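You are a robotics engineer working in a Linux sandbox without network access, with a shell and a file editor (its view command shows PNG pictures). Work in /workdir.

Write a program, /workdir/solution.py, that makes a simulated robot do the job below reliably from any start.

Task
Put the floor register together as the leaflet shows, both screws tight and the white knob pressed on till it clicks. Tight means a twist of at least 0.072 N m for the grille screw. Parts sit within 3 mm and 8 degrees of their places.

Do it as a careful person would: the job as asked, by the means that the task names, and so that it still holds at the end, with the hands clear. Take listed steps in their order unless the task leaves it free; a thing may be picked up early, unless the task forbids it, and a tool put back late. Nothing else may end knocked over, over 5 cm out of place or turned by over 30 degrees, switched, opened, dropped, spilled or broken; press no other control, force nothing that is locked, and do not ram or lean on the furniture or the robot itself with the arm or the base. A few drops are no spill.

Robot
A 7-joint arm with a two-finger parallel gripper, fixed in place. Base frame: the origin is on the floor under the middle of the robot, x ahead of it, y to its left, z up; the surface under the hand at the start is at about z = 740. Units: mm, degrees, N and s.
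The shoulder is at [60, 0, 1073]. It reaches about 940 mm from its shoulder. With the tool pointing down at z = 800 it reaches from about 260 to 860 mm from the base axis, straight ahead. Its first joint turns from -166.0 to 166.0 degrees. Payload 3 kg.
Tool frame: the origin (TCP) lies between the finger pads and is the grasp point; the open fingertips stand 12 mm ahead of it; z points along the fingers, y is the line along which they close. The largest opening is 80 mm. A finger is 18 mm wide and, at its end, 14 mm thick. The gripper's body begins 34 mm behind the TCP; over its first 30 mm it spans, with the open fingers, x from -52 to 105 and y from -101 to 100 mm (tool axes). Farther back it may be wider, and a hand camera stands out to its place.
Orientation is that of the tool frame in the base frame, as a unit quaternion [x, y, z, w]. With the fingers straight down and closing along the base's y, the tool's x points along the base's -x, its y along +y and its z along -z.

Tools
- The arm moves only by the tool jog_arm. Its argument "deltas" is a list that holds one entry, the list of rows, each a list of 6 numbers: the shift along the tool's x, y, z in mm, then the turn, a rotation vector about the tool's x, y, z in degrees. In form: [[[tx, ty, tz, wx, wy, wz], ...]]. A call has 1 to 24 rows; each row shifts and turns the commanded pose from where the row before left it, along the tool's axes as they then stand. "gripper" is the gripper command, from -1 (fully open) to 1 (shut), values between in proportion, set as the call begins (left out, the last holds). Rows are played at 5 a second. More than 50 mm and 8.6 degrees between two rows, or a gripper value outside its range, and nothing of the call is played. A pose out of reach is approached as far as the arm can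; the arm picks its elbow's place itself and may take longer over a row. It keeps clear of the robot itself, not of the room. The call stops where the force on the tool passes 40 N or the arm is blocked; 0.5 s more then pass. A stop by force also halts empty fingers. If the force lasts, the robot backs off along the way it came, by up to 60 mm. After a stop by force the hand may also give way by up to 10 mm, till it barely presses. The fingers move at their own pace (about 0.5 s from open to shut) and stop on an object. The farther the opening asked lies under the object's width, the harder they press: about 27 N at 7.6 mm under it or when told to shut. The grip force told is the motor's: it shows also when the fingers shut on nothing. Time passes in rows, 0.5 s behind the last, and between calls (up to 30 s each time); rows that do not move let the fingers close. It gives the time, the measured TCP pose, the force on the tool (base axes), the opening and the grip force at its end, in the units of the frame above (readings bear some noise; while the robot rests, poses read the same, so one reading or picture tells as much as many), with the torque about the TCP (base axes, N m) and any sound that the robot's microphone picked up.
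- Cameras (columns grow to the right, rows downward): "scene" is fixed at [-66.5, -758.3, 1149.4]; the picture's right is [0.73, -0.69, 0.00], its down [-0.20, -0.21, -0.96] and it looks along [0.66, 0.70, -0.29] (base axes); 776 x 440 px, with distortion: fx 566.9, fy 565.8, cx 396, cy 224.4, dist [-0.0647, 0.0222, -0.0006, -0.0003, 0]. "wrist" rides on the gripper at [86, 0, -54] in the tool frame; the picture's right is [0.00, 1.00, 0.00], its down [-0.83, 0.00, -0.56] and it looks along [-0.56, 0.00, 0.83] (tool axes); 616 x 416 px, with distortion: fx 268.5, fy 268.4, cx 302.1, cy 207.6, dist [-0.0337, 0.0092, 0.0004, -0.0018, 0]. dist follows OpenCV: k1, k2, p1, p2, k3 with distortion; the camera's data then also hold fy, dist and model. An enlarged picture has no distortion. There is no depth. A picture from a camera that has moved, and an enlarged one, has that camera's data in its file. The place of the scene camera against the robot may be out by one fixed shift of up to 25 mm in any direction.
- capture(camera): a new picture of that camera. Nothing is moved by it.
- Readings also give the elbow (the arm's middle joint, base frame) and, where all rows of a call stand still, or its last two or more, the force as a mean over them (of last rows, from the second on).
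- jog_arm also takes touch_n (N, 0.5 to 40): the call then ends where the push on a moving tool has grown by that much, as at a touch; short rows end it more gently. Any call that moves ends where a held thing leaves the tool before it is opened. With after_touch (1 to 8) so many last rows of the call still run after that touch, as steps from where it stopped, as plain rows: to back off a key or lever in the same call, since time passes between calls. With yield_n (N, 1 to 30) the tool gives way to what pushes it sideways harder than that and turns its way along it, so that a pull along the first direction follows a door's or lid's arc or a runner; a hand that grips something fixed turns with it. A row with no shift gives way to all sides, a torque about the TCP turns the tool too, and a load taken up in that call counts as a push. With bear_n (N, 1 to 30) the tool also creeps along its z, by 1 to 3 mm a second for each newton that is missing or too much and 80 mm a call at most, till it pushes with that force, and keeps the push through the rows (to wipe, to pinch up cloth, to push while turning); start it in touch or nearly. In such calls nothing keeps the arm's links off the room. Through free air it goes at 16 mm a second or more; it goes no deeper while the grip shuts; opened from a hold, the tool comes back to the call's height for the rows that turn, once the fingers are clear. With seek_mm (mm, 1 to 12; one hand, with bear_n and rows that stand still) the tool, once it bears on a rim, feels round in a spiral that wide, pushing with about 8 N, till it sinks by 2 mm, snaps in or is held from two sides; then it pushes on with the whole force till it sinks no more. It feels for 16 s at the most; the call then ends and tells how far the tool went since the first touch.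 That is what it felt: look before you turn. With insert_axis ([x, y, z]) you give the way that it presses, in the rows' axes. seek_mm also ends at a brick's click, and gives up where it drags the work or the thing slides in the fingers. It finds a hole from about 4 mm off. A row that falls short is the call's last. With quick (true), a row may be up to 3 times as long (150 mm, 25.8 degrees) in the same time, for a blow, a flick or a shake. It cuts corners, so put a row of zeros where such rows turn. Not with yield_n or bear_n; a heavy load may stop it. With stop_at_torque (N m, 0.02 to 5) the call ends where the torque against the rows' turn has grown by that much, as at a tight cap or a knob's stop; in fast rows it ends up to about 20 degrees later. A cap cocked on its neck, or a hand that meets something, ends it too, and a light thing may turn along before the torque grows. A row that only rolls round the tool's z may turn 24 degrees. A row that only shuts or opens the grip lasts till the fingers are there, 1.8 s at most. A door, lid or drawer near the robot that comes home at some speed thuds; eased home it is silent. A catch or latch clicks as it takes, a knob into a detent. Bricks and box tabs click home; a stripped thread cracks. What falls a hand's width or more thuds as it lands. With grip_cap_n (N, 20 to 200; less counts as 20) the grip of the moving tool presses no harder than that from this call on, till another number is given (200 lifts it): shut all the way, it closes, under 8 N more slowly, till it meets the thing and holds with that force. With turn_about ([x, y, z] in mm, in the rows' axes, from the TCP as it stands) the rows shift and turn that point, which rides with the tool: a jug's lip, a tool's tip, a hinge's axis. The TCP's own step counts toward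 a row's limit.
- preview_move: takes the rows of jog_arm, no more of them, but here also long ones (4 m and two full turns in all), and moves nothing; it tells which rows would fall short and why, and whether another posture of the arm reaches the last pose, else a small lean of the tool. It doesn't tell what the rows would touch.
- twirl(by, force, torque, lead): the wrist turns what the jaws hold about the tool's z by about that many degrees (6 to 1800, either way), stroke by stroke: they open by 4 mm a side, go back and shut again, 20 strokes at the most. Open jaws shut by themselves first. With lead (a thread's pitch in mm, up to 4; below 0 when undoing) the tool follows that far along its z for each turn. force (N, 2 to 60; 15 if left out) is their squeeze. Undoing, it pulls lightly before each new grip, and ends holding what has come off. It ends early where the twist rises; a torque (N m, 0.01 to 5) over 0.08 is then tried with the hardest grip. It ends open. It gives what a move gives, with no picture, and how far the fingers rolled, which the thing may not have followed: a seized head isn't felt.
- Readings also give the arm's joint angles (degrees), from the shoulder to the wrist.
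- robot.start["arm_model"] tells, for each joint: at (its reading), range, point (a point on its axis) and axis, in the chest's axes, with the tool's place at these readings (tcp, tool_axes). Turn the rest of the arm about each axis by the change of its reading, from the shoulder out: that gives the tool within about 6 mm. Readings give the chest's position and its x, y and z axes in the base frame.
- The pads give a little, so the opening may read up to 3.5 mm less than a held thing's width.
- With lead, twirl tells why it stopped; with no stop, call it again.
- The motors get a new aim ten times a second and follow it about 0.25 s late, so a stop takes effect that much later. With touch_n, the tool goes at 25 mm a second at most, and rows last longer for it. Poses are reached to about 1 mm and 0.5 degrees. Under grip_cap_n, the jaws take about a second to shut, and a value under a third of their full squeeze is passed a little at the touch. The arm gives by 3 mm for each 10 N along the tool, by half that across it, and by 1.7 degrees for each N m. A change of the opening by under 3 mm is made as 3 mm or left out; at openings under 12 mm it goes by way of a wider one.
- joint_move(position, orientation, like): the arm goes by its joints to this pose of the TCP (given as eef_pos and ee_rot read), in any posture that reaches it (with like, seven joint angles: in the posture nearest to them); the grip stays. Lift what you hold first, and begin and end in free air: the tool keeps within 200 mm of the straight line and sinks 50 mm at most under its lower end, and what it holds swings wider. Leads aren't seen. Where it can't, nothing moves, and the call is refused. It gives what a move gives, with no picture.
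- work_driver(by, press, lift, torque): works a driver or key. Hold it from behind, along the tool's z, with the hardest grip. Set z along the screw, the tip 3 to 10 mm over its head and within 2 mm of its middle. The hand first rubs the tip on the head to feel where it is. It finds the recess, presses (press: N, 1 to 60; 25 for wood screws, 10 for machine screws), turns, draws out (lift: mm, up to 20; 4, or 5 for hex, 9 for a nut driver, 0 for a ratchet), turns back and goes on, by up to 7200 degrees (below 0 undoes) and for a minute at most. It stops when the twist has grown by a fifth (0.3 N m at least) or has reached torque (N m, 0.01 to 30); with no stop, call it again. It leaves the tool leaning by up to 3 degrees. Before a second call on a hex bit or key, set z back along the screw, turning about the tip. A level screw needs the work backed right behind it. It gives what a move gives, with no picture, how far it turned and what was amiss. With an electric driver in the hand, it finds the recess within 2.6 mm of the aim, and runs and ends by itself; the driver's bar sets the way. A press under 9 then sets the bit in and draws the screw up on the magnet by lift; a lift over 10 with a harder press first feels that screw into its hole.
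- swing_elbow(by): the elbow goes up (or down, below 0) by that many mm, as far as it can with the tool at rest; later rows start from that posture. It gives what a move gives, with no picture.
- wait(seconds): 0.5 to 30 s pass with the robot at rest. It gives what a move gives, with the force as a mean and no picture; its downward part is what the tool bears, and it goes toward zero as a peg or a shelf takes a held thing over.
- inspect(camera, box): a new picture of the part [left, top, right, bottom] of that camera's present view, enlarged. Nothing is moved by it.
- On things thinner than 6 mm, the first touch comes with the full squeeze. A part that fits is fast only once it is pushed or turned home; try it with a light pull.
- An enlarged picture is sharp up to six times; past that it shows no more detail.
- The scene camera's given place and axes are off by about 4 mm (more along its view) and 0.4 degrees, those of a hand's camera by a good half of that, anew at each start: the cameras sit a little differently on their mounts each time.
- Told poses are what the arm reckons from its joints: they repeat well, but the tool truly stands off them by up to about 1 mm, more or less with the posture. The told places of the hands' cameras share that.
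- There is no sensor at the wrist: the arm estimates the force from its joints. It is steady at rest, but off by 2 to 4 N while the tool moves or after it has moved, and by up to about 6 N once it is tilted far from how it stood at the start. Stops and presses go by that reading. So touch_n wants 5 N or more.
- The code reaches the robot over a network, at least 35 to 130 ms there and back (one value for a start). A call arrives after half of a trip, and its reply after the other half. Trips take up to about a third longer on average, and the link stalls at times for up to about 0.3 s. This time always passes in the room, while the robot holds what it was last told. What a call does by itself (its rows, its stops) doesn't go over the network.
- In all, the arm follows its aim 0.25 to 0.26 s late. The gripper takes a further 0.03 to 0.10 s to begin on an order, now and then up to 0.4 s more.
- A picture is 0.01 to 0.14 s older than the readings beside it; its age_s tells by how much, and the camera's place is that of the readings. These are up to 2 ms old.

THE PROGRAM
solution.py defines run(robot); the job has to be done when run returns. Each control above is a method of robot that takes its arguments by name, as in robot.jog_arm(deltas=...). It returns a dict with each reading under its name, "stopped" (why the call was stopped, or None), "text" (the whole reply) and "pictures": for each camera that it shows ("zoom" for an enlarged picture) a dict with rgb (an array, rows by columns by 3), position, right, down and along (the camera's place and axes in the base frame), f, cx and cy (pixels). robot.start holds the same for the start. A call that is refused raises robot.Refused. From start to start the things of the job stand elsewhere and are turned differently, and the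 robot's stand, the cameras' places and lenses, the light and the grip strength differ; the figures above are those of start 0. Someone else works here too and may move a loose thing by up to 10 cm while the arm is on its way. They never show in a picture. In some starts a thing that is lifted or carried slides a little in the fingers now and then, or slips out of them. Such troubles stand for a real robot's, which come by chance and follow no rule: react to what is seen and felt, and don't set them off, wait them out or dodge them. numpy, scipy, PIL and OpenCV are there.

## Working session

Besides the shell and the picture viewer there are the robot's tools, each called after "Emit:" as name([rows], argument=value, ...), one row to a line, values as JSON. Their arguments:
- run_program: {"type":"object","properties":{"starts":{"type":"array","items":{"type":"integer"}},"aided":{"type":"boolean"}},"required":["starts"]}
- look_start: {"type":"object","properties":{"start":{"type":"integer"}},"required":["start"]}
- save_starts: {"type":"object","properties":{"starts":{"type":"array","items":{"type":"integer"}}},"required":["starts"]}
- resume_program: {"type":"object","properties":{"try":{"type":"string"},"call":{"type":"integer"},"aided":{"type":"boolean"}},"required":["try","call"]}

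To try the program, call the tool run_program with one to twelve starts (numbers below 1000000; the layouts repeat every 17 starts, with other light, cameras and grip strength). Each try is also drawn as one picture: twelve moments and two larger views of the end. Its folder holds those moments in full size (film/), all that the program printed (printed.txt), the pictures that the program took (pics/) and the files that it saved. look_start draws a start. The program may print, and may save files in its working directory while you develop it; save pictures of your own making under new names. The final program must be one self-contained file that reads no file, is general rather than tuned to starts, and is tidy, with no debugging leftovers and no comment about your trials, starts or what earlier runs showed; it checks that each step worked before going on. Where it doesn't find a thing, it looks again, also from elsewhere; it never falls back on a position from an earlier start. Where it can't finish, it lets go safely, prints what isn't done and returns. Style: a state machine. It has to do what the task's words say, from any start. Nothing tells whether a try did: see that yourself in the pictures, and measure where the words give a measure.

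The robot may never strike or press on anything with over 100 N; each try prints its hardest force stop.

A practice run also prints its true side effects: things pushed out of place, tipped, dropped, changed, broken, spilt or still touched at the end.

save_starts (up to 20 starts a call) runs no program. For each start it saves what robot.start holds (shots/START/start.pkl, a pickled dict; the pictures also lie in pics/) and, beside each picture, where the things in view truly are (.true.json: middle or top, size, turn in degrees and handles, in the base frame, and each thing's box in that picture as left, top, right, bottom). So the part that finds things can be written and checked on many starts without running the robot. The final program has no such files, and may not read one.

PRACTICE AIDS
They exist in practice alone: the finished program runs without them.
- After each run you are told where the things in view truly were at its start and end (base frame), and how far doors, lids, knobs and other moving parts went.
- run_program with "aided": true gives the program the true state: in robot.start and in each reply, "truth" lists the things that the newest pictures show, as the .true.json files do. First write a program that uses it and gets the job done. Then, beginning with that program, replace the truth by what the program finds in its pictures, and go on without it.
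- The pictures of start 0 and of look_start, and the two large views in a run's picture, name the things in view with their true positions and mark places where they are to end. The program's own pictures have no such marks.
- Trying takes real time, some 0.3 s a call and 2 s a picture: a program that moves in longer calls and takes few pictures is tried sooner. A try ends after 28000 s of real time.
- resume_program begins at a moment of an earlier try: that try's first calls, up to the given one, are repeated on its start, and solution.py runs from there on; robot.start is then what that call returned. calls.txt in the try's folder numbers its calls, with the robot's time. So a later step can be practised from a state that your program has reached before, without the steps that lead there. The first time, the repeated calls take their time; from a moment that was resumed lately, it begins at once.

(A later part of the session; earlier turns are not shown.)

```bash
cd /workdir && cat dev/p4_job.py dev/p5_steps.py
```

```text
# ---------------------------------------------------------------- finding and handling things

class Sought(NamedTuple):
    """How a kind of thing is sought: by which mark at which level, and how it lies from there."""
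    shape: Shape
    mark: Shape
    level: float
    yaws: range
    apart: tuple
    least: float
    lies: tuple = ((0, 0, 0, 0, 0, 0),)


SOUGHT = {
    "grille": Sought(GRILLE, GRILLE, 11, range(0, 180, 2), (250, 100), 0.35),
    "tie bar": Sought(BAR, BAR, 22, range(0, 180, 2), (250, 30), 0.25, ((0, 0, 5, 0, 0, 0),)),
    "driver": Sought(DRIVER_CAPS, DRIVER, 16, range(0, 360, 3), (40, 40), 0.12, ((0, 0, 16.2, 0, 1.8, 0),)),
    "louver": Sought(LOUVER, BLADE, 1, range(0, 180, 4), (30, 80), 0.2,
                     ((-2.5, 0, 0, 0, 0, 0), (2.5, 0, 0, 0, 0, 180))),
    "knob": Sought(KNOB, KNOB, 17, range(1), (30, 30), 0.3),
    "block": Sought(BLOCK, BLOCK, 15, range(0, 180, 6), (70, 40), 0.23),
}
FLAT = (8, 8, 0, 0, 0, 8)
TIP_REACH = 12.5


class Hands:
    """Looking, moving, picking up and putting down; the job's steps build on these."""

    def __init__(self, robot):
        self.robot = robot
        self.arm = Arm(robot)
        self.camera = Camera(robot, self.arm)
        self.bench = None
        self.calibrated = False
        self.surveys = itertools.count()
        self.held = None
        self.home, self.widths = None, None

    # -- moving

    def load(self):
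        """Points over the held thing, in the tool's axes."""
        if self.held is None:
            return ()
        return apply(self.held.pose, np.concatenate([skin(b, 10) for b in BULK[self.held.kind]]))

    def travel(self, goal, width=None):
        """Up, across and down to the goal, at the lowest level with room to spare."""
        arm, load = self.arm, self.load()
        start, opening = arm.aim, max(arm.width, width or 0)
        if self.bench.room(goal, opening, load=load) < -1:
            raise Trouble("no room for the hand")
        best, most = None, -np.inf
        for level in (0, 110, 150, 200, 270, 350, 430):
            ends = [raised(pose, max(0, TABLE + level - pose[2, 3])) for pose in (start, goal)]
            rooms = [self.bench.room(pose, opening, load=load)
                     for pose in ends[:1] + way(*ends, 40, 15)]
            spare = min(rooms) - (20 if level else min(20, rooms[0] - 1, rooms[-1] - 1))
            if min(rooms) > 3 and spare > most:
                best, most = ends, spare
            if most >= 0:
                break
        if best is None:
            raise Trouble("no free way for the hand")
        options = {} if width is None else {"gripper": 1 - width / 40}
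        arm.go(*best, goal, step=40 if self.held is None else 28, **options)

    def cheapest(self, offers, but=(), least_room=1.5, spare=0.0):
        """Of (cost, pose, opening, ...) offers, the best for cost, free room and easy reach."""
        best, least = None, np.inf
        for offer in sorted(offers, key=lambda offer: offer[0]):
            strain = self.arm.strain(offer[1])
            cost = offer[0] + 6 * strain ** 2
            if strain < 1.15 and cost < least:
                room = self.bench.room(offer[1], offer[2], but, spare=spare)
                cost += 0.06 * max(0, 12 - room) ** 2
                if room >= least_room and cost < least:
                    best, least = (cost,) + offer[1:], cost
        return best

    def free_spots(self):
        spots = [self.bench.at(x, y) for x in range(-440, 441, 55) for y in range(-200, 101, 50)]
        return [spot for spot in spots
                if min(thing.distance(spot[None]) for thing in self.bench.things) > 50]

    # -- looking

    def face(self, target, distance, yaw=None, elevation=80, width=None):
        """Takes the camera to look at the target from about that side."""
        yaw = heading(target) if yaw is None else yaw
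        offers = [(abs(aside) / 20 + lower / 8 + (farther - 1) * 8,
                   self.camera.vantage(target, distance * farther, yaw + aside, elevation - lower),
                   max(self.arm.width, width or 0))
                  for aside in (0, 20, -20, 45, -45, 90, -90, 180)
                  for lower in (0, 10, 20, 32) for farther in (1, 1.3, 1.7)]
        best = self.cheapest([offer for offer in offers if self.arm.strain(offer[1]) < 0.7],
                             least_room=20)
        if best is None:
            raise OutOfReach("no place to look from")
        with contextlib.suppress(OutOfReach):
            self.travel(best[1], width)

    def snap(self, target, span):
        """An enlarged picture that reaches span to either side of the target."""
        lens = self.arm.pose @ self.camera.mount
        return self.camera.take(target + box(span, 0.6 * span, 0) @ lens[:3, :3].T)

    def view(self, target, distance, yaw=None, elevation=80, span=None, width=None):
        self.face(target, distance, yaw, elevation, width)
        return self.camera.take() if span is None else self.snap(target, span)

    def close_up(self, shape, pose, margin):
        """A picture of a shape from where the hand stands."""
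        around = box(*[(low - margin, high + margin) for low, high
                       in zip(shape.corners.min(0), shape.corners.max(0))])
        return self.camera.take(apply(pose, around))

    def lookouts(self, again):
        """Takes the camera over each part of the table in turn, the nearest first."""
        spots = [(-300, -120), (-420, 120), (0, 0), (400, 120), (300, -120)] if again else [
            (-370, -30), (0, 20), (370, -30)]
        while spots:
            spot = min(spots, key=lambda s: np.linalg.norm(self.bench.at(*s) - self.arm.pose[:3, 3]))
            spots.remove(spot)
            try:
                self.face(self.bench.at(*spot), 400 if again else 440,
                          yaw_of(self.bench.pose) + (110 if again else 90), 85, 4 if again else 80)
            except OutOfReach:
                continue
            yield spot

    def survey(self):
        """Pictures of the whole table, and in them the loose things that are not known yet."""
        bench = self.bench
        pictures = [self.camera.take() for _ in self.lookouts(again=next(self.surveys) % 2)]
        self.find_leaflet(pictures)
        for kind, count in self.wanted().items():
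            if len(bench.all(kind)) < count:
                self.find(kind, count, pictures)

    def wanted(self):
        raise NotImplementedError

    def find_leaflet(self, pictures):
        bench = self.bench
        known = bench.all("leaflet")
        spots = apply(bench.pose, list(itertools.product(range(-320, 321, 8), range(70, 300, 8), [0])))
        guesses = []
        for yaw in yaw_of(bench.pose) + np.arange(-30, 31, 3):
            contrast = outline_contrast(LEAFLET, pictures, spots, turn_z(yaw))
            guesses.append((contrast.max(), make_pose(spots[contrast.argmax()], turn_z(yaw))))
        guesses.sort(key=lambda guess: -guess[0])
        best = best_fit(fit_shape(LEAFLET, pictures, pose, FLAT, 8, slack=1.5) for _, pose in guesses[:3])
        if best.score > 0.35:
            bench.forget(*known)
            bench.add("leaflet", best.pose)
        elif not known:
            raise Trouble("the leaflet is not in sight")

    def find(self, kind, count, pictures):
        sought, bench = SOUGHT[kind], self.bench
        hiders = bench.hiders([t for t in bench.things if t.kind in ("stand", "screw")], 1)
        plan = Plan(pictures, nudged(bench.pose, [-10, 10, sought.level, 0, 0, 0]), (565, 285), 2,
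                    hiders)
        matches = plan.search(sought.mark, sought.yaws, 7, sought.apart, count + 3, sought.least)
        fits = [(fit_shape(sought.shape, pictures, nudged(pose, lie), FLAT, 8, hiders, 1.2), match)
                for pose, match in matches for lie in sought.lies]
        for fit, _ in sorted(fits, key=lambda pair: -pair[0].score * pair[1]):
            body = apply(fit.pose, skin(BULK[kind][0], 8))
            fresh = all(thing.distance(body) > 0 for thing in bench.all(kind))
            if fresh and fit.score > 0.42 and len(bench.all(kind)) < count:
                bench.add(kind, fit.pose)

    def need(self, kind):
        """The known things of a kind; looks for them, twice if need be, where there is none."""
        for _ in range(2):
            if not self.bench.all(kind):
                self.survey()
        if not self.bench.all(kind):
            raise Trouble(f"no {kind} in sight")
        return self.bench.all(kind)

    def refit(self, thing, shape, pictures, spread=FLAT, reach=8, least=0.55):
        """Corrects a thing's pose from nearer pictures; forgets it if it is no longer there."""
        hiders = self.bench.hiders([thing] + self.bench.all("stand") + self.bench.all("louver"))
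        fit = fit_shape(shape, pictures, thing.pose, spread, reach, hiders)
        if fit.score < least:
            self.bench.forget(thing)
            raise Trouble(f"the {thing.kind} is not where it was")
        thing.pose = fit.pose

    def check_hold(self, shape, picture, spread, reach=6, least=0.5, about=0.0):
        """Measures how the held thing sits in the fingers; spread holds at x = about."""
        hand, pivot = self.arm.pose, make_pose([about, 0, 0])
        shape = Shape(*[(tone, corners - [about, 0, 0]) for tone, corners in shape.solids],
                      sharp=shape.sharp)
        guess = hand @ self.held.pose @ pivot
        fit = best_fit(fit_shape(shape, [picture], raised(guess, -sag), spread, near)
                       for sag, near in ((0, 1.5), (2.5, 1.5), (5, 1.5), (0, reach)))
        if fit.score < least:
            raise Trouble(f"the {self.held.kind} does not sit in the fingers as it should")
        self.held.pose = inverse(hand) @ fit.pose @ inverse(pivot)

    # -- picking up and putting down

    def take_hold(self, thing, grasp, widths):
        """From above the grasp: down, shut, and check that the opening lies within widths."""
        arm = self.arm
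        above = arm.aim[2, 3] - grasp[2, 3]
        arm.go(raised(grasp, above), step=15)
        if arm.feel(-(above - 3) * UP, 10, step=5):
            arm.rise(30)
            self.bench.forget(thing)
            raise Trouble(f"something is in the way of the {thing.kind}")
        arm.settle(grasp, (1.0, 0.8, 0.8), 2, touch_n=12)
        self.shut_on(thing, widths)

    def shut_on(self, thing, widths):
        arm = self.arm
        opening = arm.width
        self.bench.forget(thing)
        if not widths[0] < arm.grip(0) < widths[1]:
            arm.grip(opening)
            arm.rise(60)
            raise Trouble(f"the fingers missed the {thing.kind}")
        self.held = Thing(thing.kind, inverse(arm.pose) @ thing.pose)
        self.home, self.widths = thing.pose, widths

    def centre_hold(self):
        """The jaws have squared and centred the held thing's flat sides."""
        rot = self.held.pose[:3, :3]
        self.held.pose = make_pose(self.held.pose[:3, 3] * [1, 0, 1],
                                   turn_onto(rot[:, 1], [0, np.sign(rot[1, 1]), 0]) @ rot)

    def hand_for(self, pose):
        """The hand's pose that brings the held thing to this pose."""
        return pose @ inverse(self.held.pose)

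    def tip(self):
        """Where the working end of the held screw, driver or knob is."""
        return apply(self.arm.pose @ self.held.pose, [TIPS[self.held.kind], 0, 0])

    def tip_is_at(self, point, direction):
        """A touch has shown that, along this direction, the tip is level with the point."""
        shift = direction * ((point - self.tip()) @ direction)
        self.held.pose = shifted(self.held.pose, shift @ self.arm.pose[:3, :3])

    def upright(self, tip, yaw):
        """The hand that holds the screw or driver plumb, with its tip at that point."""
        hold = self.held.pose
        rot = turn_onto(hand_down(yaw) @ hold[:3, 0], -UP) @ hand_down(yaw)
        return make_pose(tip - rot @ apply(hold, [TIPS[self.held.kind], 0, 0]), rot)

    def slant(self):
        """By how much the held screw or driver points off the fingers' line, toward the camera."""
        return math.degrees(math.atan2(self.held.pose[0, 0], self.held.pose[2, 0]))

    def propped(self, tip, yaw, lean, tilt):
        """The hand, so tilted, with the held thing's tip at a point and its shaft leaning so."""
        pivot = tip - TIPS[self.held.kind] * hand_down(yaw, lean)[:, 2]
        return make_pose(pivot - hand_down(yaw, tilt) @ self.held.place, hand_down(yaw, tilt))

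    def swivelled(self, slant):
        """The held thing has been swung in the fingers to this slant."""
        self.held.pose = make_pose(self.held.place,
                                   turn([0, slant - self.slant(), 0]) @ self.held.pose[:3, :3])

    def put_down(self, pose):
        """Lowers the held thing to about this pose until it rests there, and lets go."""
        kind = self.held.kind
        self.travel(raised(self.hand_for(pose), 25))
        self.arm.go(raised(self.arm.aim, -13), step=8)
        self.arm.feel(-20 * UP, 6)
        thing = self.bench.add(kind, self.arm.pose @ self.held.pose)
        self.let_go(self.arm.width + 12, 50)
        return thing

    def let_go(self, width, height):
        self.arm.grip(width)
        self.held = None
        self.arm.rise(min(height, 15), step=5)
        self.arm.rise(height - min(height, 15), step=25)


# ---------------------------------------------------------------- the job

SLOTS = [-126.0 + 42 * k for k in range(7)]
HOLES = [-163.0, 163.0]
LEDGE, BAR_LEVEL, GRILLE_LEVEL, PLATE, KNOB_LEVEL, STEM_TOP = 12.0, 19.0, 50.0, 61.0, 63.0, 72.0
HEAD_HEIGHT, KNOB_HEIGHT = 4.0, 18.0
HOLE_TO_END = 14.4
THREAD_PITCH, THREAD_LENGTH = 0.8, 5.0
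TIGHT = 0.15
MOST_SLANT = 4.0
MOST_VISITS = 7


class Job(Hands):
    """A state machine: each step does one thing, checks it and names the next step."""

    def __init__(self, robot):
        super().__init__(robot)
        self.frame = None
        self.empty_slots = list(SLOTS)
        self.empty_holes = list(HOLES)
        self.loose_heads = {}
        self.grille = None
        self.slot = None
        self.driver_home = None
        self.done = set()
        self.chance = np.random.default_rng(0)

    def wanted(self):
        counts = {"grille": 1, "tie bar": 1, "driver": 1, "louver": len(self.empty_slots),
                  "knob": 1, "block": 1}
        return {kind: 0 if kind in self.done else count for kind, count in counts.items()}

    def in_frame(self, x, z):
        return nudged(self.frame, [x, 0, z, 0, 0, 0])

    # -- the frame

    def find_frame(self):
        arm, camera = self.arm, self.camera
        arm.go(raised(arm.aim, max(0, 400 - arm.height)), gripper=-1.0)
        for azimuth in (0, 40, -40, 80, -80):
            area = flat_pose(*(turn_z(azimuth) @ [500, 0, 0])[:2], azimuth)
            arm.go(camera.vantage(area[:3, 3], 560, azimuth, 85))
            picture = camera.take()
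            plan = Plan([picture], raised(area, 50), (380, 600), 3)
            for pose, _ in plan.search(FRAME_WALLS, range(0, 180, 3), 14, 80, 3, 0.2):
                fit = fit_shape(FRAME, [picture], pose, FLAT, 12, slack=2)
                if fit.score > 0.55 and self.measure_frame(fit.pose, picture):
                    return self.look_round
        raise Trouble("the frame is not in sight")

    def measure_frame(self, pose, overview):
        arm, camera = self.arm, self.camera
        if pose[:2, 1] @ pose[:2, 3] < 0:
            pose = nudged(pose, [0, 0, 0, 0, 0, 180])
        wood = overview.project(apply(pose, skin(box(450, (-250, 100), 0), 15)))
        camera.tint = [float(np.median(sample(hue, wood[overview.shows(wood)])))
                       for hue in overview.hues()]
        above = camera.vantage(apply(pose, [0, 0, RIM_HEIGHT]), 300, yaw_of(pose) + 90, 88)
        for x, y in ((0, 0), (-380, -150), (380, -150), (-300, -250), (300, -250)):
            if not self.calibrated:
                arm.go(shifted(above, pose[:3, :3] @ [x, y, 0]))
                self.calibrated = camera.calibrate()
        arm.go(above)
        picture = self.close_up(FRAME, pose, 12)
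        fit = fit_shape(FRAME, [picture], pose, (8, 8, 3, 0, 0, 8), 10, slack=0.8)
        if fit.score < 0.7:
            return False
        pose = raised(fit.pose, TABLE - fit.pose[2, 3])
        self.bench = Bench(pose)
        self.frame = max((pose, nudged(pose, [0, 0, 0, 0, 0, 180])),
                         key=lambda frame: self.post_glint(picture, frame))
        self.bench.add("frame", self.frame)
        return True

    @staticmethod
    def post_glint(picture, frame):
        """How bright the posts' tops are, were the frame to face this way."""
        tops = [[x - 17 + side + across, y, 27.5] for x in SLOTS for side in (-6.8, 6.8)
                for y in (-48.5, 48.5) for across in (-0.7, 0, 0.7)]
        return -sample(picture.tone("dark"), picture.project(apply(frame, tops))).mean()

    def look_round(self):
        self.survey()
        if any(len(self.bench.all(kind)) < count for kind, count in self.wanted().items()
               if kind != "block"):
            self.survey()
        for bar in self.bench.all("tie bar"):
            self.bench.add("stand", raised(bar.pose, TABLE - bar.place[2]))
        return self.take_louver

    # -- louvers

    def plan_louver(self, louver):
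        """(cost, grasp, opening): a grip across the fork that also reaches an empty slot."""
        offers = []
        for side, tilt in itertools.product((0, 180), (0, -10, 8)):
            seated = make_pose([0, 0, 18], hand_down(side, tilt))
            strain = min(self.arm.strain(self.in_frame(x, LEDGE) @ seated) for x in self.empty_slots)
            for height, roll in ((18, 0), (23, 0), (23, 4), (23, -4), (23, 9), (23, -9)):
                hold = make_pose([0, 0, height], hand_down(side, tilt, roll))
                cost = abs(tilt) / 4 + abs(roll) / 2 + (height - 18) / 2 + 6 * strain ** 2
                if strain < 1.15:
                    offers.append((cost, louver.pose @ hold, 32))
        return self.cheapest(offers, [louver])

    def take_louver(self):
        plans = [(self.plan_louver(louver), louver) for louver in self.need("louver")]
        plans = [(plan, louver) for plan, louver in plans if plan]
        if not plans:
            self.bench.forget(*self.bench.all("louver"))
            raise Trouble("no louver can be gripped")
        (_, grasp, _), louver = max(plans, key=lambda pair: self.arm.strain(
            self.in_frame(0, LEDGE) @ inverse(pair[1].pose) @ pair[0][1]) - 0.02 * pair[0][0])
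        hold = inverse(louver.pose) @ grasp
        self.travel(raised(grasp, 65), width=32)
        self.refit(louver, LOUVER, [self.close_up(LOUVER, louver.pose, 12)])
        self.take_hold(louver, louver.pose @ hold, (9, 14))
        self.centre_hold()
        self.arm.rise(25)
        return self.seat_louver

    def refit_frame(self, picture, hiders):
        """The frame as this posture of the arm sees it; only its sides are seen well."""
        fit = fit_shape(FRAME, [picture], self.frame, (0, 2, 2, 0.0, 0.3, 0.2), 3, hiders, 0.6)
        return nudged(self.frame, offset(self.frame, fit.pose) * [0, 1, 0, 0, 0, 1] * (fit.score > 0.5))

    def seat_louver(self):
        arm = self.arm
        slot = min(self.empty_slots, key=lambda x: arm.strain(self.hand_for(self.in_frame(x, LEDGE))))
        self.travel(self.hand_for(self.in_frame(slot, RIM_HEIGHT + 25)))
        for _ in range(4):
            arm.go(self.hand_for(self.in_frame(slot, RIM_HEIGHT + 7)), step=10)
            picture = self.camera.take(apply(self.in_frame(slot, RIM_HEIGHT), box(40, 66, (0, 15))))
            self.check_hold(LOUVER, picture, (3, 0.5, 3, 0.3, 10, 0.5))
            frame = self.refit_frame(picture, LOUVER.placed(arm.pose @ self.held.pose))
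            seat = nudged(frame, [slot, 0, LEDGE, 0, 0, 0])
            arm.settle(self.hand_for(raised(seat, RIM_HEIGHT - LEDGE + 3)), (1.5, 0.4, 1.5))
            if not arm.feel(-(RIM_HEIGHT - LEDGE - 3) * UP, 10, step=3):
                arm.feel(-9 * UP)
            if (arm.pose @ self.held.pose)[2, 3] < seat[2, 3] + 1.8:
                break
        else:
            raise Trouble("the louver does not go down into its notches")
        self.let_go(26, 60)
        self.slot = slot
        return self.check_louver

    def louver_seated(self, slot, picture):
        seat = self.in_frame(slot, LEDGE)
        fit = fit_shape(LOUVER, [picture], seat, (4, 1, 0, 0, 0, 4), 5)
        miss = offset(seat, fit.pose)
        return fit.score > 0.35 and abs(miss[0]) < 3.5 and abs(miss[5]) < 3

    def check_louver(self):
        seat = self.in_frame(self.slot, LEDGE)
        if not (self.louver_seated(self.slot, self.close_up(LOUVER, seat, 10))
                or self.louver_seated(self.slot, self.view(seat[:3, 3], 200, None, 88, 80, 60))):
            raise Trouble("the louver does not lie in its notches")
        self.empty_slots.remove(self.slot)
        return self.take_louver if self.empty_slots else self.take_bar

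    # -- tie bar

    def take_bar(self):
        arm, bench = self.arm, self.bench
        bar = self.need("tie bar")[0]
        facing = heading(bar.place)
        side = facing + wrap(yaw_of(bar.pose) + 90 - facing, 180)
        pictures = [self.view(apply(bar.pose, BAR.middle), 250, side, 55, span=160)]
        self.refit(bar, BAR, pictures, (8, 8, 0, 0, 0, 8))
        offers = []
        for end in (0, 180):
            for tilt in (0, -10):
                hold = make_pose([0, 0, 37], hand_down(end, tilt))
                strain = min(arm.strain(self.bar_seat(way) @ hold) for way in (0, 180))
                offers.append((abs(tilt) / 4 + 6 * strain ** 2, bar.pose @ hold, 26, hold))
        plan = self.cheapest(offers, [bar])
        if plan is None:
            raise Trouble("the tie bar cannot be gripped")
        _, grasp, _, hold = plan
        self.travel(raised(grasp, 60), width=26)
        pictures.append(self.camera.take(apply(bar.pose, box(100, 25, (0, 54)))))
        self.refit(bar, BAR, pictures, (3, 3, 1.5, 3, 0.5, 2), 4)
        bench.forget(*bench.all("stand"))
        bench.add("stand", raised(bar.pose, TABLE - bar.place[2]))
        self.take_hold(bar, bar.pose @ hold, (1.5, 6))
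        self.centre_hold()
        arm.rise(25, step=4)
        return self.seat_bar

    def bar_seat(self, way, frame=None):
        return nudged(self.frame if frame is None else frame, [0, 0, BAR_LEVEL, 0, 0, way])

    def seat_bar(self):
        arm = self.arm
        way = min((0, 180), key=lambda way: arm.strain(self.hand_for(self.bar_seat(way))))
        self.travel(self.hand_for(raised(self.bar_seat(way), 60)))
        for along in (0, 1.5, -1.5, 3, -3):
            arm.go(self.hand_for(raised(self.bar_seat(way), 22)), step=8)
            picture = self.camera.take()
            self.check_hold(BAR, picture, (0, 0.5, 0, 0.3, 0, 1))
            frame = self.refit_frame(picture, [])
            seat = nudged(self.bar_seat(way, frame), [along, 0, 0, 0, 0, 0])
            arm.settle(self.hand_for(raised(seat, 17)), (0.6, 0.5, 1.5))
            arm.feel(-20 * UP, 10)
            if (arm.pose @ self.held.pose)[2, 3] < seat[2, 3] + 1.8:
                break
        else:
            raise Trouble("the tie bar does not go down onto the pins")
        self.let_go(24, 60)
        return self.check_bar

    def check_bar(self):
        seat = self.bar_seat(0)
        for aside, elevation in ((90, 50), (110, 60)):
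            picture = self.view(apply(seat, BAR.middle), 230, yaw_of(self.bench.pose) + aside, elevation, 160)
            fit = fit_shape(BAR_BACK, [picture], seat, (4, 0.8, 4, 0, 2, 0.5), 5)
            miss = offset(seat, fit.pose)
            if fit.score > 0.4 and abs(miss[0]) < 3 and abs(miss[2]) < 3.5 and abs(miss[4]) < 1.6:
                self.bench.add("tie bar", fit.pose)
                self.done.add("tie bar")
                return self.clear_screws
        raise Trouble("the tie bar does not sit on the pins")
```

```bash
cd /workdir && cat dev/p6_screws.py
```

```text
    # -- loose screws

    def locate_screw(self, place):
        """Looks at a brass speck from two sides; gives its pose if it is a screw."""
        pictures, rays = [], []
        for side, elevation in ((-35, 82), (45, 55)):
            try:
                picture = self.view(place, 165, heading(place) + side, elevation, span=34, width=40)
            except OutOfReach:
                return None
            pixel = picture.speck("brass", place, 25, (40, 260))
            if pixel is None:
                return None
            pictures.append(picture)
            rays.append((picture.eye, picture.ray(pixel)))
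            place = picture.on_level(pixel, place[2])
        middle = meeting(rays, place)
        for picture, (eye, ray) in zip(pictures, rays):
            picture.pose = shifted(picture.pose, middle - eye - ((middle - eye) @ ray) * ray)
        guesses = [nudged(make_pose(middle, turn_z(yaw) @ turn([0, pitch, 0])), [-6.5, 0, 0, 0, 0, 0])
                   for pitch in range(-81, 90, 18) for yaw in range(0, 360, 15)]
        guesses.sort(key=lambda pose: -sum(
            sample(p.tone("brass"), p.project(apply(pose, SCREW.corners * 0.9))).mean() for p in pictures))
        best = best_fit(fit_shape(SCREW, pictures, guess, (3, 3, 3, 0, 25, 25), 3, slack=0.5)
                        for guess in guesses[:4])
        return best.pose if best.score > 0.5 else None

    def find_screws(self, count):
        bench = self.bench
        for again in (False, True):
            for x, y in self.lookouts(again) if len(bench.all("screw")) < count else ():
                tiles = [self.snap(bench.at(x, y + along), 230) for along in (-140, 70)]
                hiders = [solid for thing in bench.things for solid in thing.solids(3)[:2]
                          if thing.kind in ("frame", "leaflet", "driver", "louver", "screw", "head")]
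                plan = Plan(tiles, nudged(bench.pose, [np.clip(x, -340, 330), -15, 6, 0, 0, 0]),
                            (220, 250), 1, hiders)
                for pose, _ in plan.search(SCREW, range(0, 360, 30), 5, (25, 25), 3, 0.3):
                    screw = self.locate_screw(apply(pose, [6.5, 0, 6]))
                    if screw is not None and all(
                            thing.distance(screw[None, :3, 3]) > 2 for thing in bench.all("screw")):
                        bench.add("screw", screw)
                    if len(bench.all("screw")) >= count:
                        return

    def screw_grip(self, point, yaw, tilt, aside):
        """The hand with its fingertips down on the surface under the point, beside it."""
        rot = hand_down(yaw, tilt)
        hand = make_pose(point - rot @ [aside, 0, 8.5], rot)
        return raised(hand, self.bench.level_under(point) - apply(hand, fingertips(0)[0])[:, 2].min())

    def pinch(self, screw, grip, widths, aside=0.0):
        """From above the grip: down till the fingertips touch, aside as far as is free, and shut."""
        arm = self.arm
        arm.go(raised(grip, arm.aim[2, 3] - grip[2, 3]), step=15)
        touched = arm.feel((grip[2, 3] + 14 - arm.aim[2, 3]) * UP, 10, step=5)
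        if not touched:
            arm.settle(raised(grip, 14), (0.6, 0.6, 0.8), 3)
            arm.feel(-16.5 * UP, 6)
        if arm.pose[2, 3] > grip[2, 3] + 2.5:
            arm.rise(40)
            self.bench.forget(screw)
            raise Trouble("something is in the way of the screw")
        if aside:
            arm.rise(1.5)
            arm.feel(aside * unit(grip[:3, 0] * [1, 1, 0]), 5, step=1)
            arm.feel(-2.5 * UP, 5, step=1)
        self.shut_on(screw, widths)

    def plan_shift(self, screw):
        """(cost, grip, opening, aside): any grip on a screw, best across its head."""
        axis, offers = screw.pose[:3, 0], []
        for yaw in np.r_[heading(axis) + np.arange(0, 360, 15), yaw_of(self.frame) + np.arange(0, 360, 90)]:
            along = abs(hand_down(yaw)[:, 1] @ axis)
            point = screw.place + 8 * min(1, 1.5 * along) * axis
            awkward = 8 * along if along < 0.3 else 3 if along > 0.97 else 6
            for tilt, aside in itertools.product((0, 12, -12, 24, -24), (0, 5, -5, 9, -9)):
                cost = (awkward + abs(tilt) / (2 if tilt * aside < 0 else 8) + abs(aside) / 3
                        + self.chance.uniform(0, 1.5))
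                offers.append((cost, self.screw_grip(point, yaw, tilt, aside), 18 + 12 * along, aside))
        return self.cheapest(offers, [screw], 1.5, spare=6)

    def shift_screw(self, screw, plan):
        """Lays a screw where it can be taken for its hole."""
        _, grip, width, aside = plan
        self.travel(raised(grip, 45), width)
        self.pinch(screw, grip, (3.5, 22), aside)
        if self.arm.width < 12:
            self.centre_hold()
        self.arm.rise(20, step=5)
        self.put_down(self.screw_bed()).pose[2, 3] = TABLE + 4.2

    def screw_bed(self):
        """A pose for the held screw, lying free on the table with room for the leaning hand."""
        hold, offers = self.held.pose, []
        tilt = min((0, -20, 15, -40), key=lambda t: abs((hand_down(0, t) @ hold[:3, 0])[2] + 0.15) + abs(t) / 150)
        points = np.r_[apply(hold, SCREW.corners), fingertips(0)[0]]
        for spot in self.free_spots():
            for yaw in heading(spot) + np.arange(-90, 181, 45):
                rot = hand_down(yaw, tilt)
                hand = make_pose(spot - rot @ hold[:3, 3], rot)
                hand = raised(hand, TABLE - apply(hand, points)[:, 2].min())
                cost = np.linalg.norm(spot - self.arm.pose[:3, 3]) / 60 + 6 * self.arm.strain(hand)
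                offers.append((cost, self.leaning_grip(hand @ hold, -30), 18, hand @ hold))
        plan = self.cheapest(offers, least_room=10, spare=12)
        if plan is None:
            raise Trouble("no free place for the screw")
        return plan[3]

    def leaning_grip(self, screw_pose, tilt):
        """A grip on a lying screw's head that lets its shank stand out beyond the fingertips."""
        return self.screw_grip(screw_pose[:3, 3], yaw_of(screw_pose) + 180, tilt, tilt / 12)

    def clear_screws(self):
        """Moves aside any screw that would ride on the grille or be roofed over by it."""
        self.find_screws(len(self.empty_holes))
        grille, frame = self.need("grille")[0], self.bench.all("frame")[0]
        for screw in self.bench.all("screw"):
            riding = grille.distance(screw.place[None]) < 12 and screw.place[2] > TABLE + 9
            plan = (riding or frame.distance(screw.place[None]) < 45) and self.plan_shift(screw)
            if plan:
                self.shift_screw(screw, plan)
                return self.clear_screws
        return self.take_grille

    # -- grille

    def take_grille(self):
        arm, bench = self.arm, self.bench
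        grille = self.need("grille")[0]
        side = heading(grille.place) + wrap(yaw_of(grille.pose) + 90 - heading(grille.place), 180)
        picture = self.view(apply(grille.pose, GRILLE.middle), 260, side, 85, span=195, width=60)
        self.refit(grille, GRILLE_RIM, [picture], (8, 8, 1.5, 0, 0, 8))
        offers = []
        for end in (0, 180):
            for roll in (0, 3, -3, 6, -6, 9, -9, 13, -13):
                hold = make_pose([0, 0, 16], hand_down(end, 0, roll))
                strain = min(arm.strain(self.grille_seat(way) @ hold) for way in (0, 180))
                offers.append((abs(roll) / 2 + 6 * strain ** 2, grille.pose @ hold, 34, hold))
        plan = self.cheapest(offers, [grille])
        if plan is None:
            raise Trouble("the grille cannot be gripped")
        _, grasp, width, hold = plan
        self.travel(raised(grasp, 60), width)
        self.refit(grille, GRILLE, [self.camera.take()], (2, 2, 1, 0, 0, 0.5), 4, 0.4)
        self.take_hold(grille, grille.pose @ hold, (18, 25))
        self.centre_hold()
        arm.rise(30, step=3)
        return self.seat_grille

    def grille_seat(self, way):
        return nudged(self.frame, [0, 0, GRILLE_LEVEL, 0, 0, way])

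    def seat_grille(self):
        arm = self.arm
        seat = min(map(self.grille_seat, (0, 180)), key=lambda seat: arm.strain(self.hand_for(seat)))
        self.travel(self.hand_for(raised(seat, 45)))
        for x, y in ((0, 0), (0, 1), (0, -1), (1.5, 0), (-1.5, 0)):
            arm.go(self.hand_for(raised(seat, 28)), step=8)
            self.check_hold(GRILLE, self.camera.take(), (3, 0.7, 3, 4, 4, 1), 8, 0.4)
            arm.settle(self.hand_for(nudged(seat, [x, y, 10, 0, 0, 0])), (0.6, 0.5, 1.5))
            arm.feel(-14 * UP, 10)
            if (arm.pose @ self.held.pose)[2, 3] < seat[2, 3] + 1.8:
                break
        else:
            raise Trouble("the grille does not go down into the frame")
        self.let_go(34, 60)
        return self.check_grille

    def check_grille(self):
        seat = self.grille_seat(0)
        for elevation in (88, 70):
            picture = self.view(apply(seat, GRILLE.middle), 300, yaw_of(self.bench.pose) + 90, elevation, 195, 60)
            fit = fit_shape(GRILLE_RIM, [picture], seat, (3, 3, 1, 0, 0, 2), 5, slack=0.8)
            miss = offset(seat, fit.pose)
            if fit.score > 0.5 and np.abs(miss).max() < 3:
                self.grille = nudged(seat, miss * [1, 1, 0, 0, 0, 1])
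                self.bench.add("grille", self.grille)
                self.done.add("grille")
                return self.take_screw
        raise Trouble("the grille does not sit on the frame")

    # -- screws into their holes

    def hole(self, x, height=0.0):
        return apply(self.grille, [x, 0, PLATE - GRILLE_LEVEL + height])

    def take_screw(self):
        arm, bench = self.arm, self.bench
        self.find_screws(1)
        if not bench.all("screw"):
            raise Trouble("no screw in sight")
        screw = bench.all("screw")[0]
        bench.forget(screw)
        pose = self.locate_screw(apply(screw.pose, [6.5, 0, 0]))
        if pose is None:
            raise Trouble("the screw is not where it was")
        screw = bench.add("screw", pose)
        plan = None
        if pose[2, 3] < TABLE + 8 and abs(pose[2, 0] + 0.15) < 0.25:
            screw.pose = nudged(flat_pose(*pose[:2, 3], yaw_of(pose)), SCREW_LIE)
            plan = self.cheapest([(0.1 * (35 + tilt), self.leaning_grip(screw.pose, tilt), 18, tilt)
                                  for tilt in (-35, -28, -20)], [screw], 3, spare=6)
        if plan is None or arm.strain(plan[1]) > 0.85:
            plan = self.plan_shift(screw)
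            if plan is None:
                bench.forget(screw)
                raise Trouble("a screw lies where the fingers cannot reach it")
            self.shift_screw(screw, plan)
            return self.take_screw
        _, grip, width, tilt = plan
        self.travel(raised(grip, 35), width=26)
        self.refit(screw, SCREW, [self.snap(screw.place, 26)], (4, 4, 0, 0, 0, 10), 4, 0.45)
        screw.pose = nudged(flat_pose(*screw.place[:2], yaw_of(screw.pose)), SCREW_LIE)
        arm.grip(width)
        self.pinch(screw, self.leaning_grip(screw.pose, tilt), (6, 10))
        self.centre_hold()
        arm.rise(20, step=5)
        return self.insert_screw

    def nearest(self, holes):
        return min(holes, key=lambda x: np.linalg.norm(self.hole(x) - self.arm.pose[:3, 3]))

    def find_hole(self, x, picture):
        fit = best_fit(fit_shape(HOLE, [picture], make_pose(self.hole(x + along)), (3, 3, 0, 0, 0, 0), 3)
                       for along in (0, 2.5, -2.5))
        if fit.score < 0.6:
            raise Trouble("the screw's hole is not in sight")
        return fit.pose[:3, 3]

    def swing_screw(self, x, outward):
        """Brushes the shank against the grille's end until the screw hangs plumb."""
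        arm, yaw = self.arm, heading(outward)
        rot = hand_down(yaw)
        start, low, end = (make_pose(self.hole(x, height) + away * outward - rot @ self.held.place, rot)
                           for away, height in ((36, 4.6), (20, 4.6), (HOLE_TO_END - 1.3, 14)))
        self.travel(raised(start, 22))
        arm.settle(start, (1, 1, 0.6), touch_n=12)
        arm.go(low, end, step=2, touch_n=18)
        self.swivelled(0)
        self.tip_is_at(self.find_hole(x, self.snap(self.hole(x), 18)) + HOLE_TO_END * outward, outward)
        arm.go(shifted(arm.aim, 2 * outward), shifted(arm.aim, 2 * outward + 14 * UP), step=4)

    def insert_screw(self):
        arm, x = self.arm, self.nearest(self.empty_holes)
        outward = np.sign(x) * self.grille[:3, 0]
        self.swing_screw(x, outward)
        yaw, mouth, spread = heading(outward), self.hole(x), (2.5, 0.7, 0.3, 0, 8, 2)
        for miss in (0, 0, 1, -1, 2, -2):
            arm.go(self.upright(mouth + 9 * UP, yaw), step=5)
            picture = self.snap(mouth + 8 * UP, 26)
            self.check_hold(SCREW, picture, spread, 4, 0.78, TIPS["screw"])
            mouth = self.find_hole(x, picture)
            arm.settle(self.upright(mouth + 2.5 * UP + miss * outward, yaw), (0.4, 0.4, 1))
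            touched = arm.feel(-17 * UP, 5, step=1)
            depth = mouth[2] - self.tip()[2]
            log("depth", depth, self.tip() - mouth)
            if not touched:
                raise Trouble("the screw does not reach its thread")
            if depth > 9:
                break
            if depth < 2.5:
                self.tip_is_at(mouth, UP)
                spread = (0.3, 0.7, 2.5, 0, 8, 2)
        else:
            raise Trouble("the screw does not go into its hole")
        self.let_go(18, 30)
        self.empty_holes.remove(x)
        self.loose_heads[x] = mouth + (HEAD_HEIGHT + THREAD_LENGTH) * UP
        return self.run_in_screw

    def measure_head(self, x):
        """Notes the top of the head of the screw in this hole; tells whether there is one."""
        mouth = np.r_[self.loose_heads[x][:2], TABLE + PLATE]
        for aside in (0, 60):
            picture = self.view(mouth + 6 * UP, 130, heading(mouth) + aside, 45, span=26, width=30)
            fit = best_fit(fit_shape(HEAD, [picture], make_pose(mouth + height * UP, turn([0, 90, 0])),
                                     (3, 0.5, 0.5, 0, 0, 0), 3) for height in (2, 4.5, 7))
            if fit.score > 0.76:
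                self.loose_heads[x] = fit.pose[:3, 3] + 2 * UP
                return True
        return False

    def twirl_screw(self, top, turns):
        """Twirls the head whose top is there, with the fingertips just clear of the grille."""
        arm = self.arm
        hand = make_pose([*top[:2], TABLE + PLATE + TIP_REACH], hand_down(heading(top) + 45))
        self.travel(raised(hand, 30), width=24)
        arm.settle(raised(hand, 14), (0.5, 0.5, 1))
        arm.feel(-17 * UP, 6)
        if arm.pose[2, 3] < hand[2, 3] + 2.5:
            arm.rise(1.2)
            left = 360 * turns
            while left > 150:
                before = arm.reply["time_s"]
                arm.do("twirl", by=min(left, 1800), force=15)
                left -= arm.reply.get("fingers rolled", left)
                if arm.reply["time_s"] < before + 50 or arm.reply["stopped"]:
                    break
        arm.rise(30)
        arm.unwind()

    def run_in_screw(self):
        """Turns the screw in with the fingers until its head is about down."""
        x = self.nearest(self.loose_heads)
        for _ in range(3):
            proud = self.loose_heads[x][2] - self.hole(x, HEAD_HEIGHT)[2]
            if proud < 1.2:
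                break
            self.twirl_screw(self.loose_heads[x], proud / THREAD_PITCH)
            if not self.measure_head(x):
                self.empty_holes.append(x)
                del self.loose_heads[x]
                return self.take_screw
        self.bench.add("head", make_pose(self.hole(x)))
        return self.take_screw if self.empty_holes else self.take_driver
```

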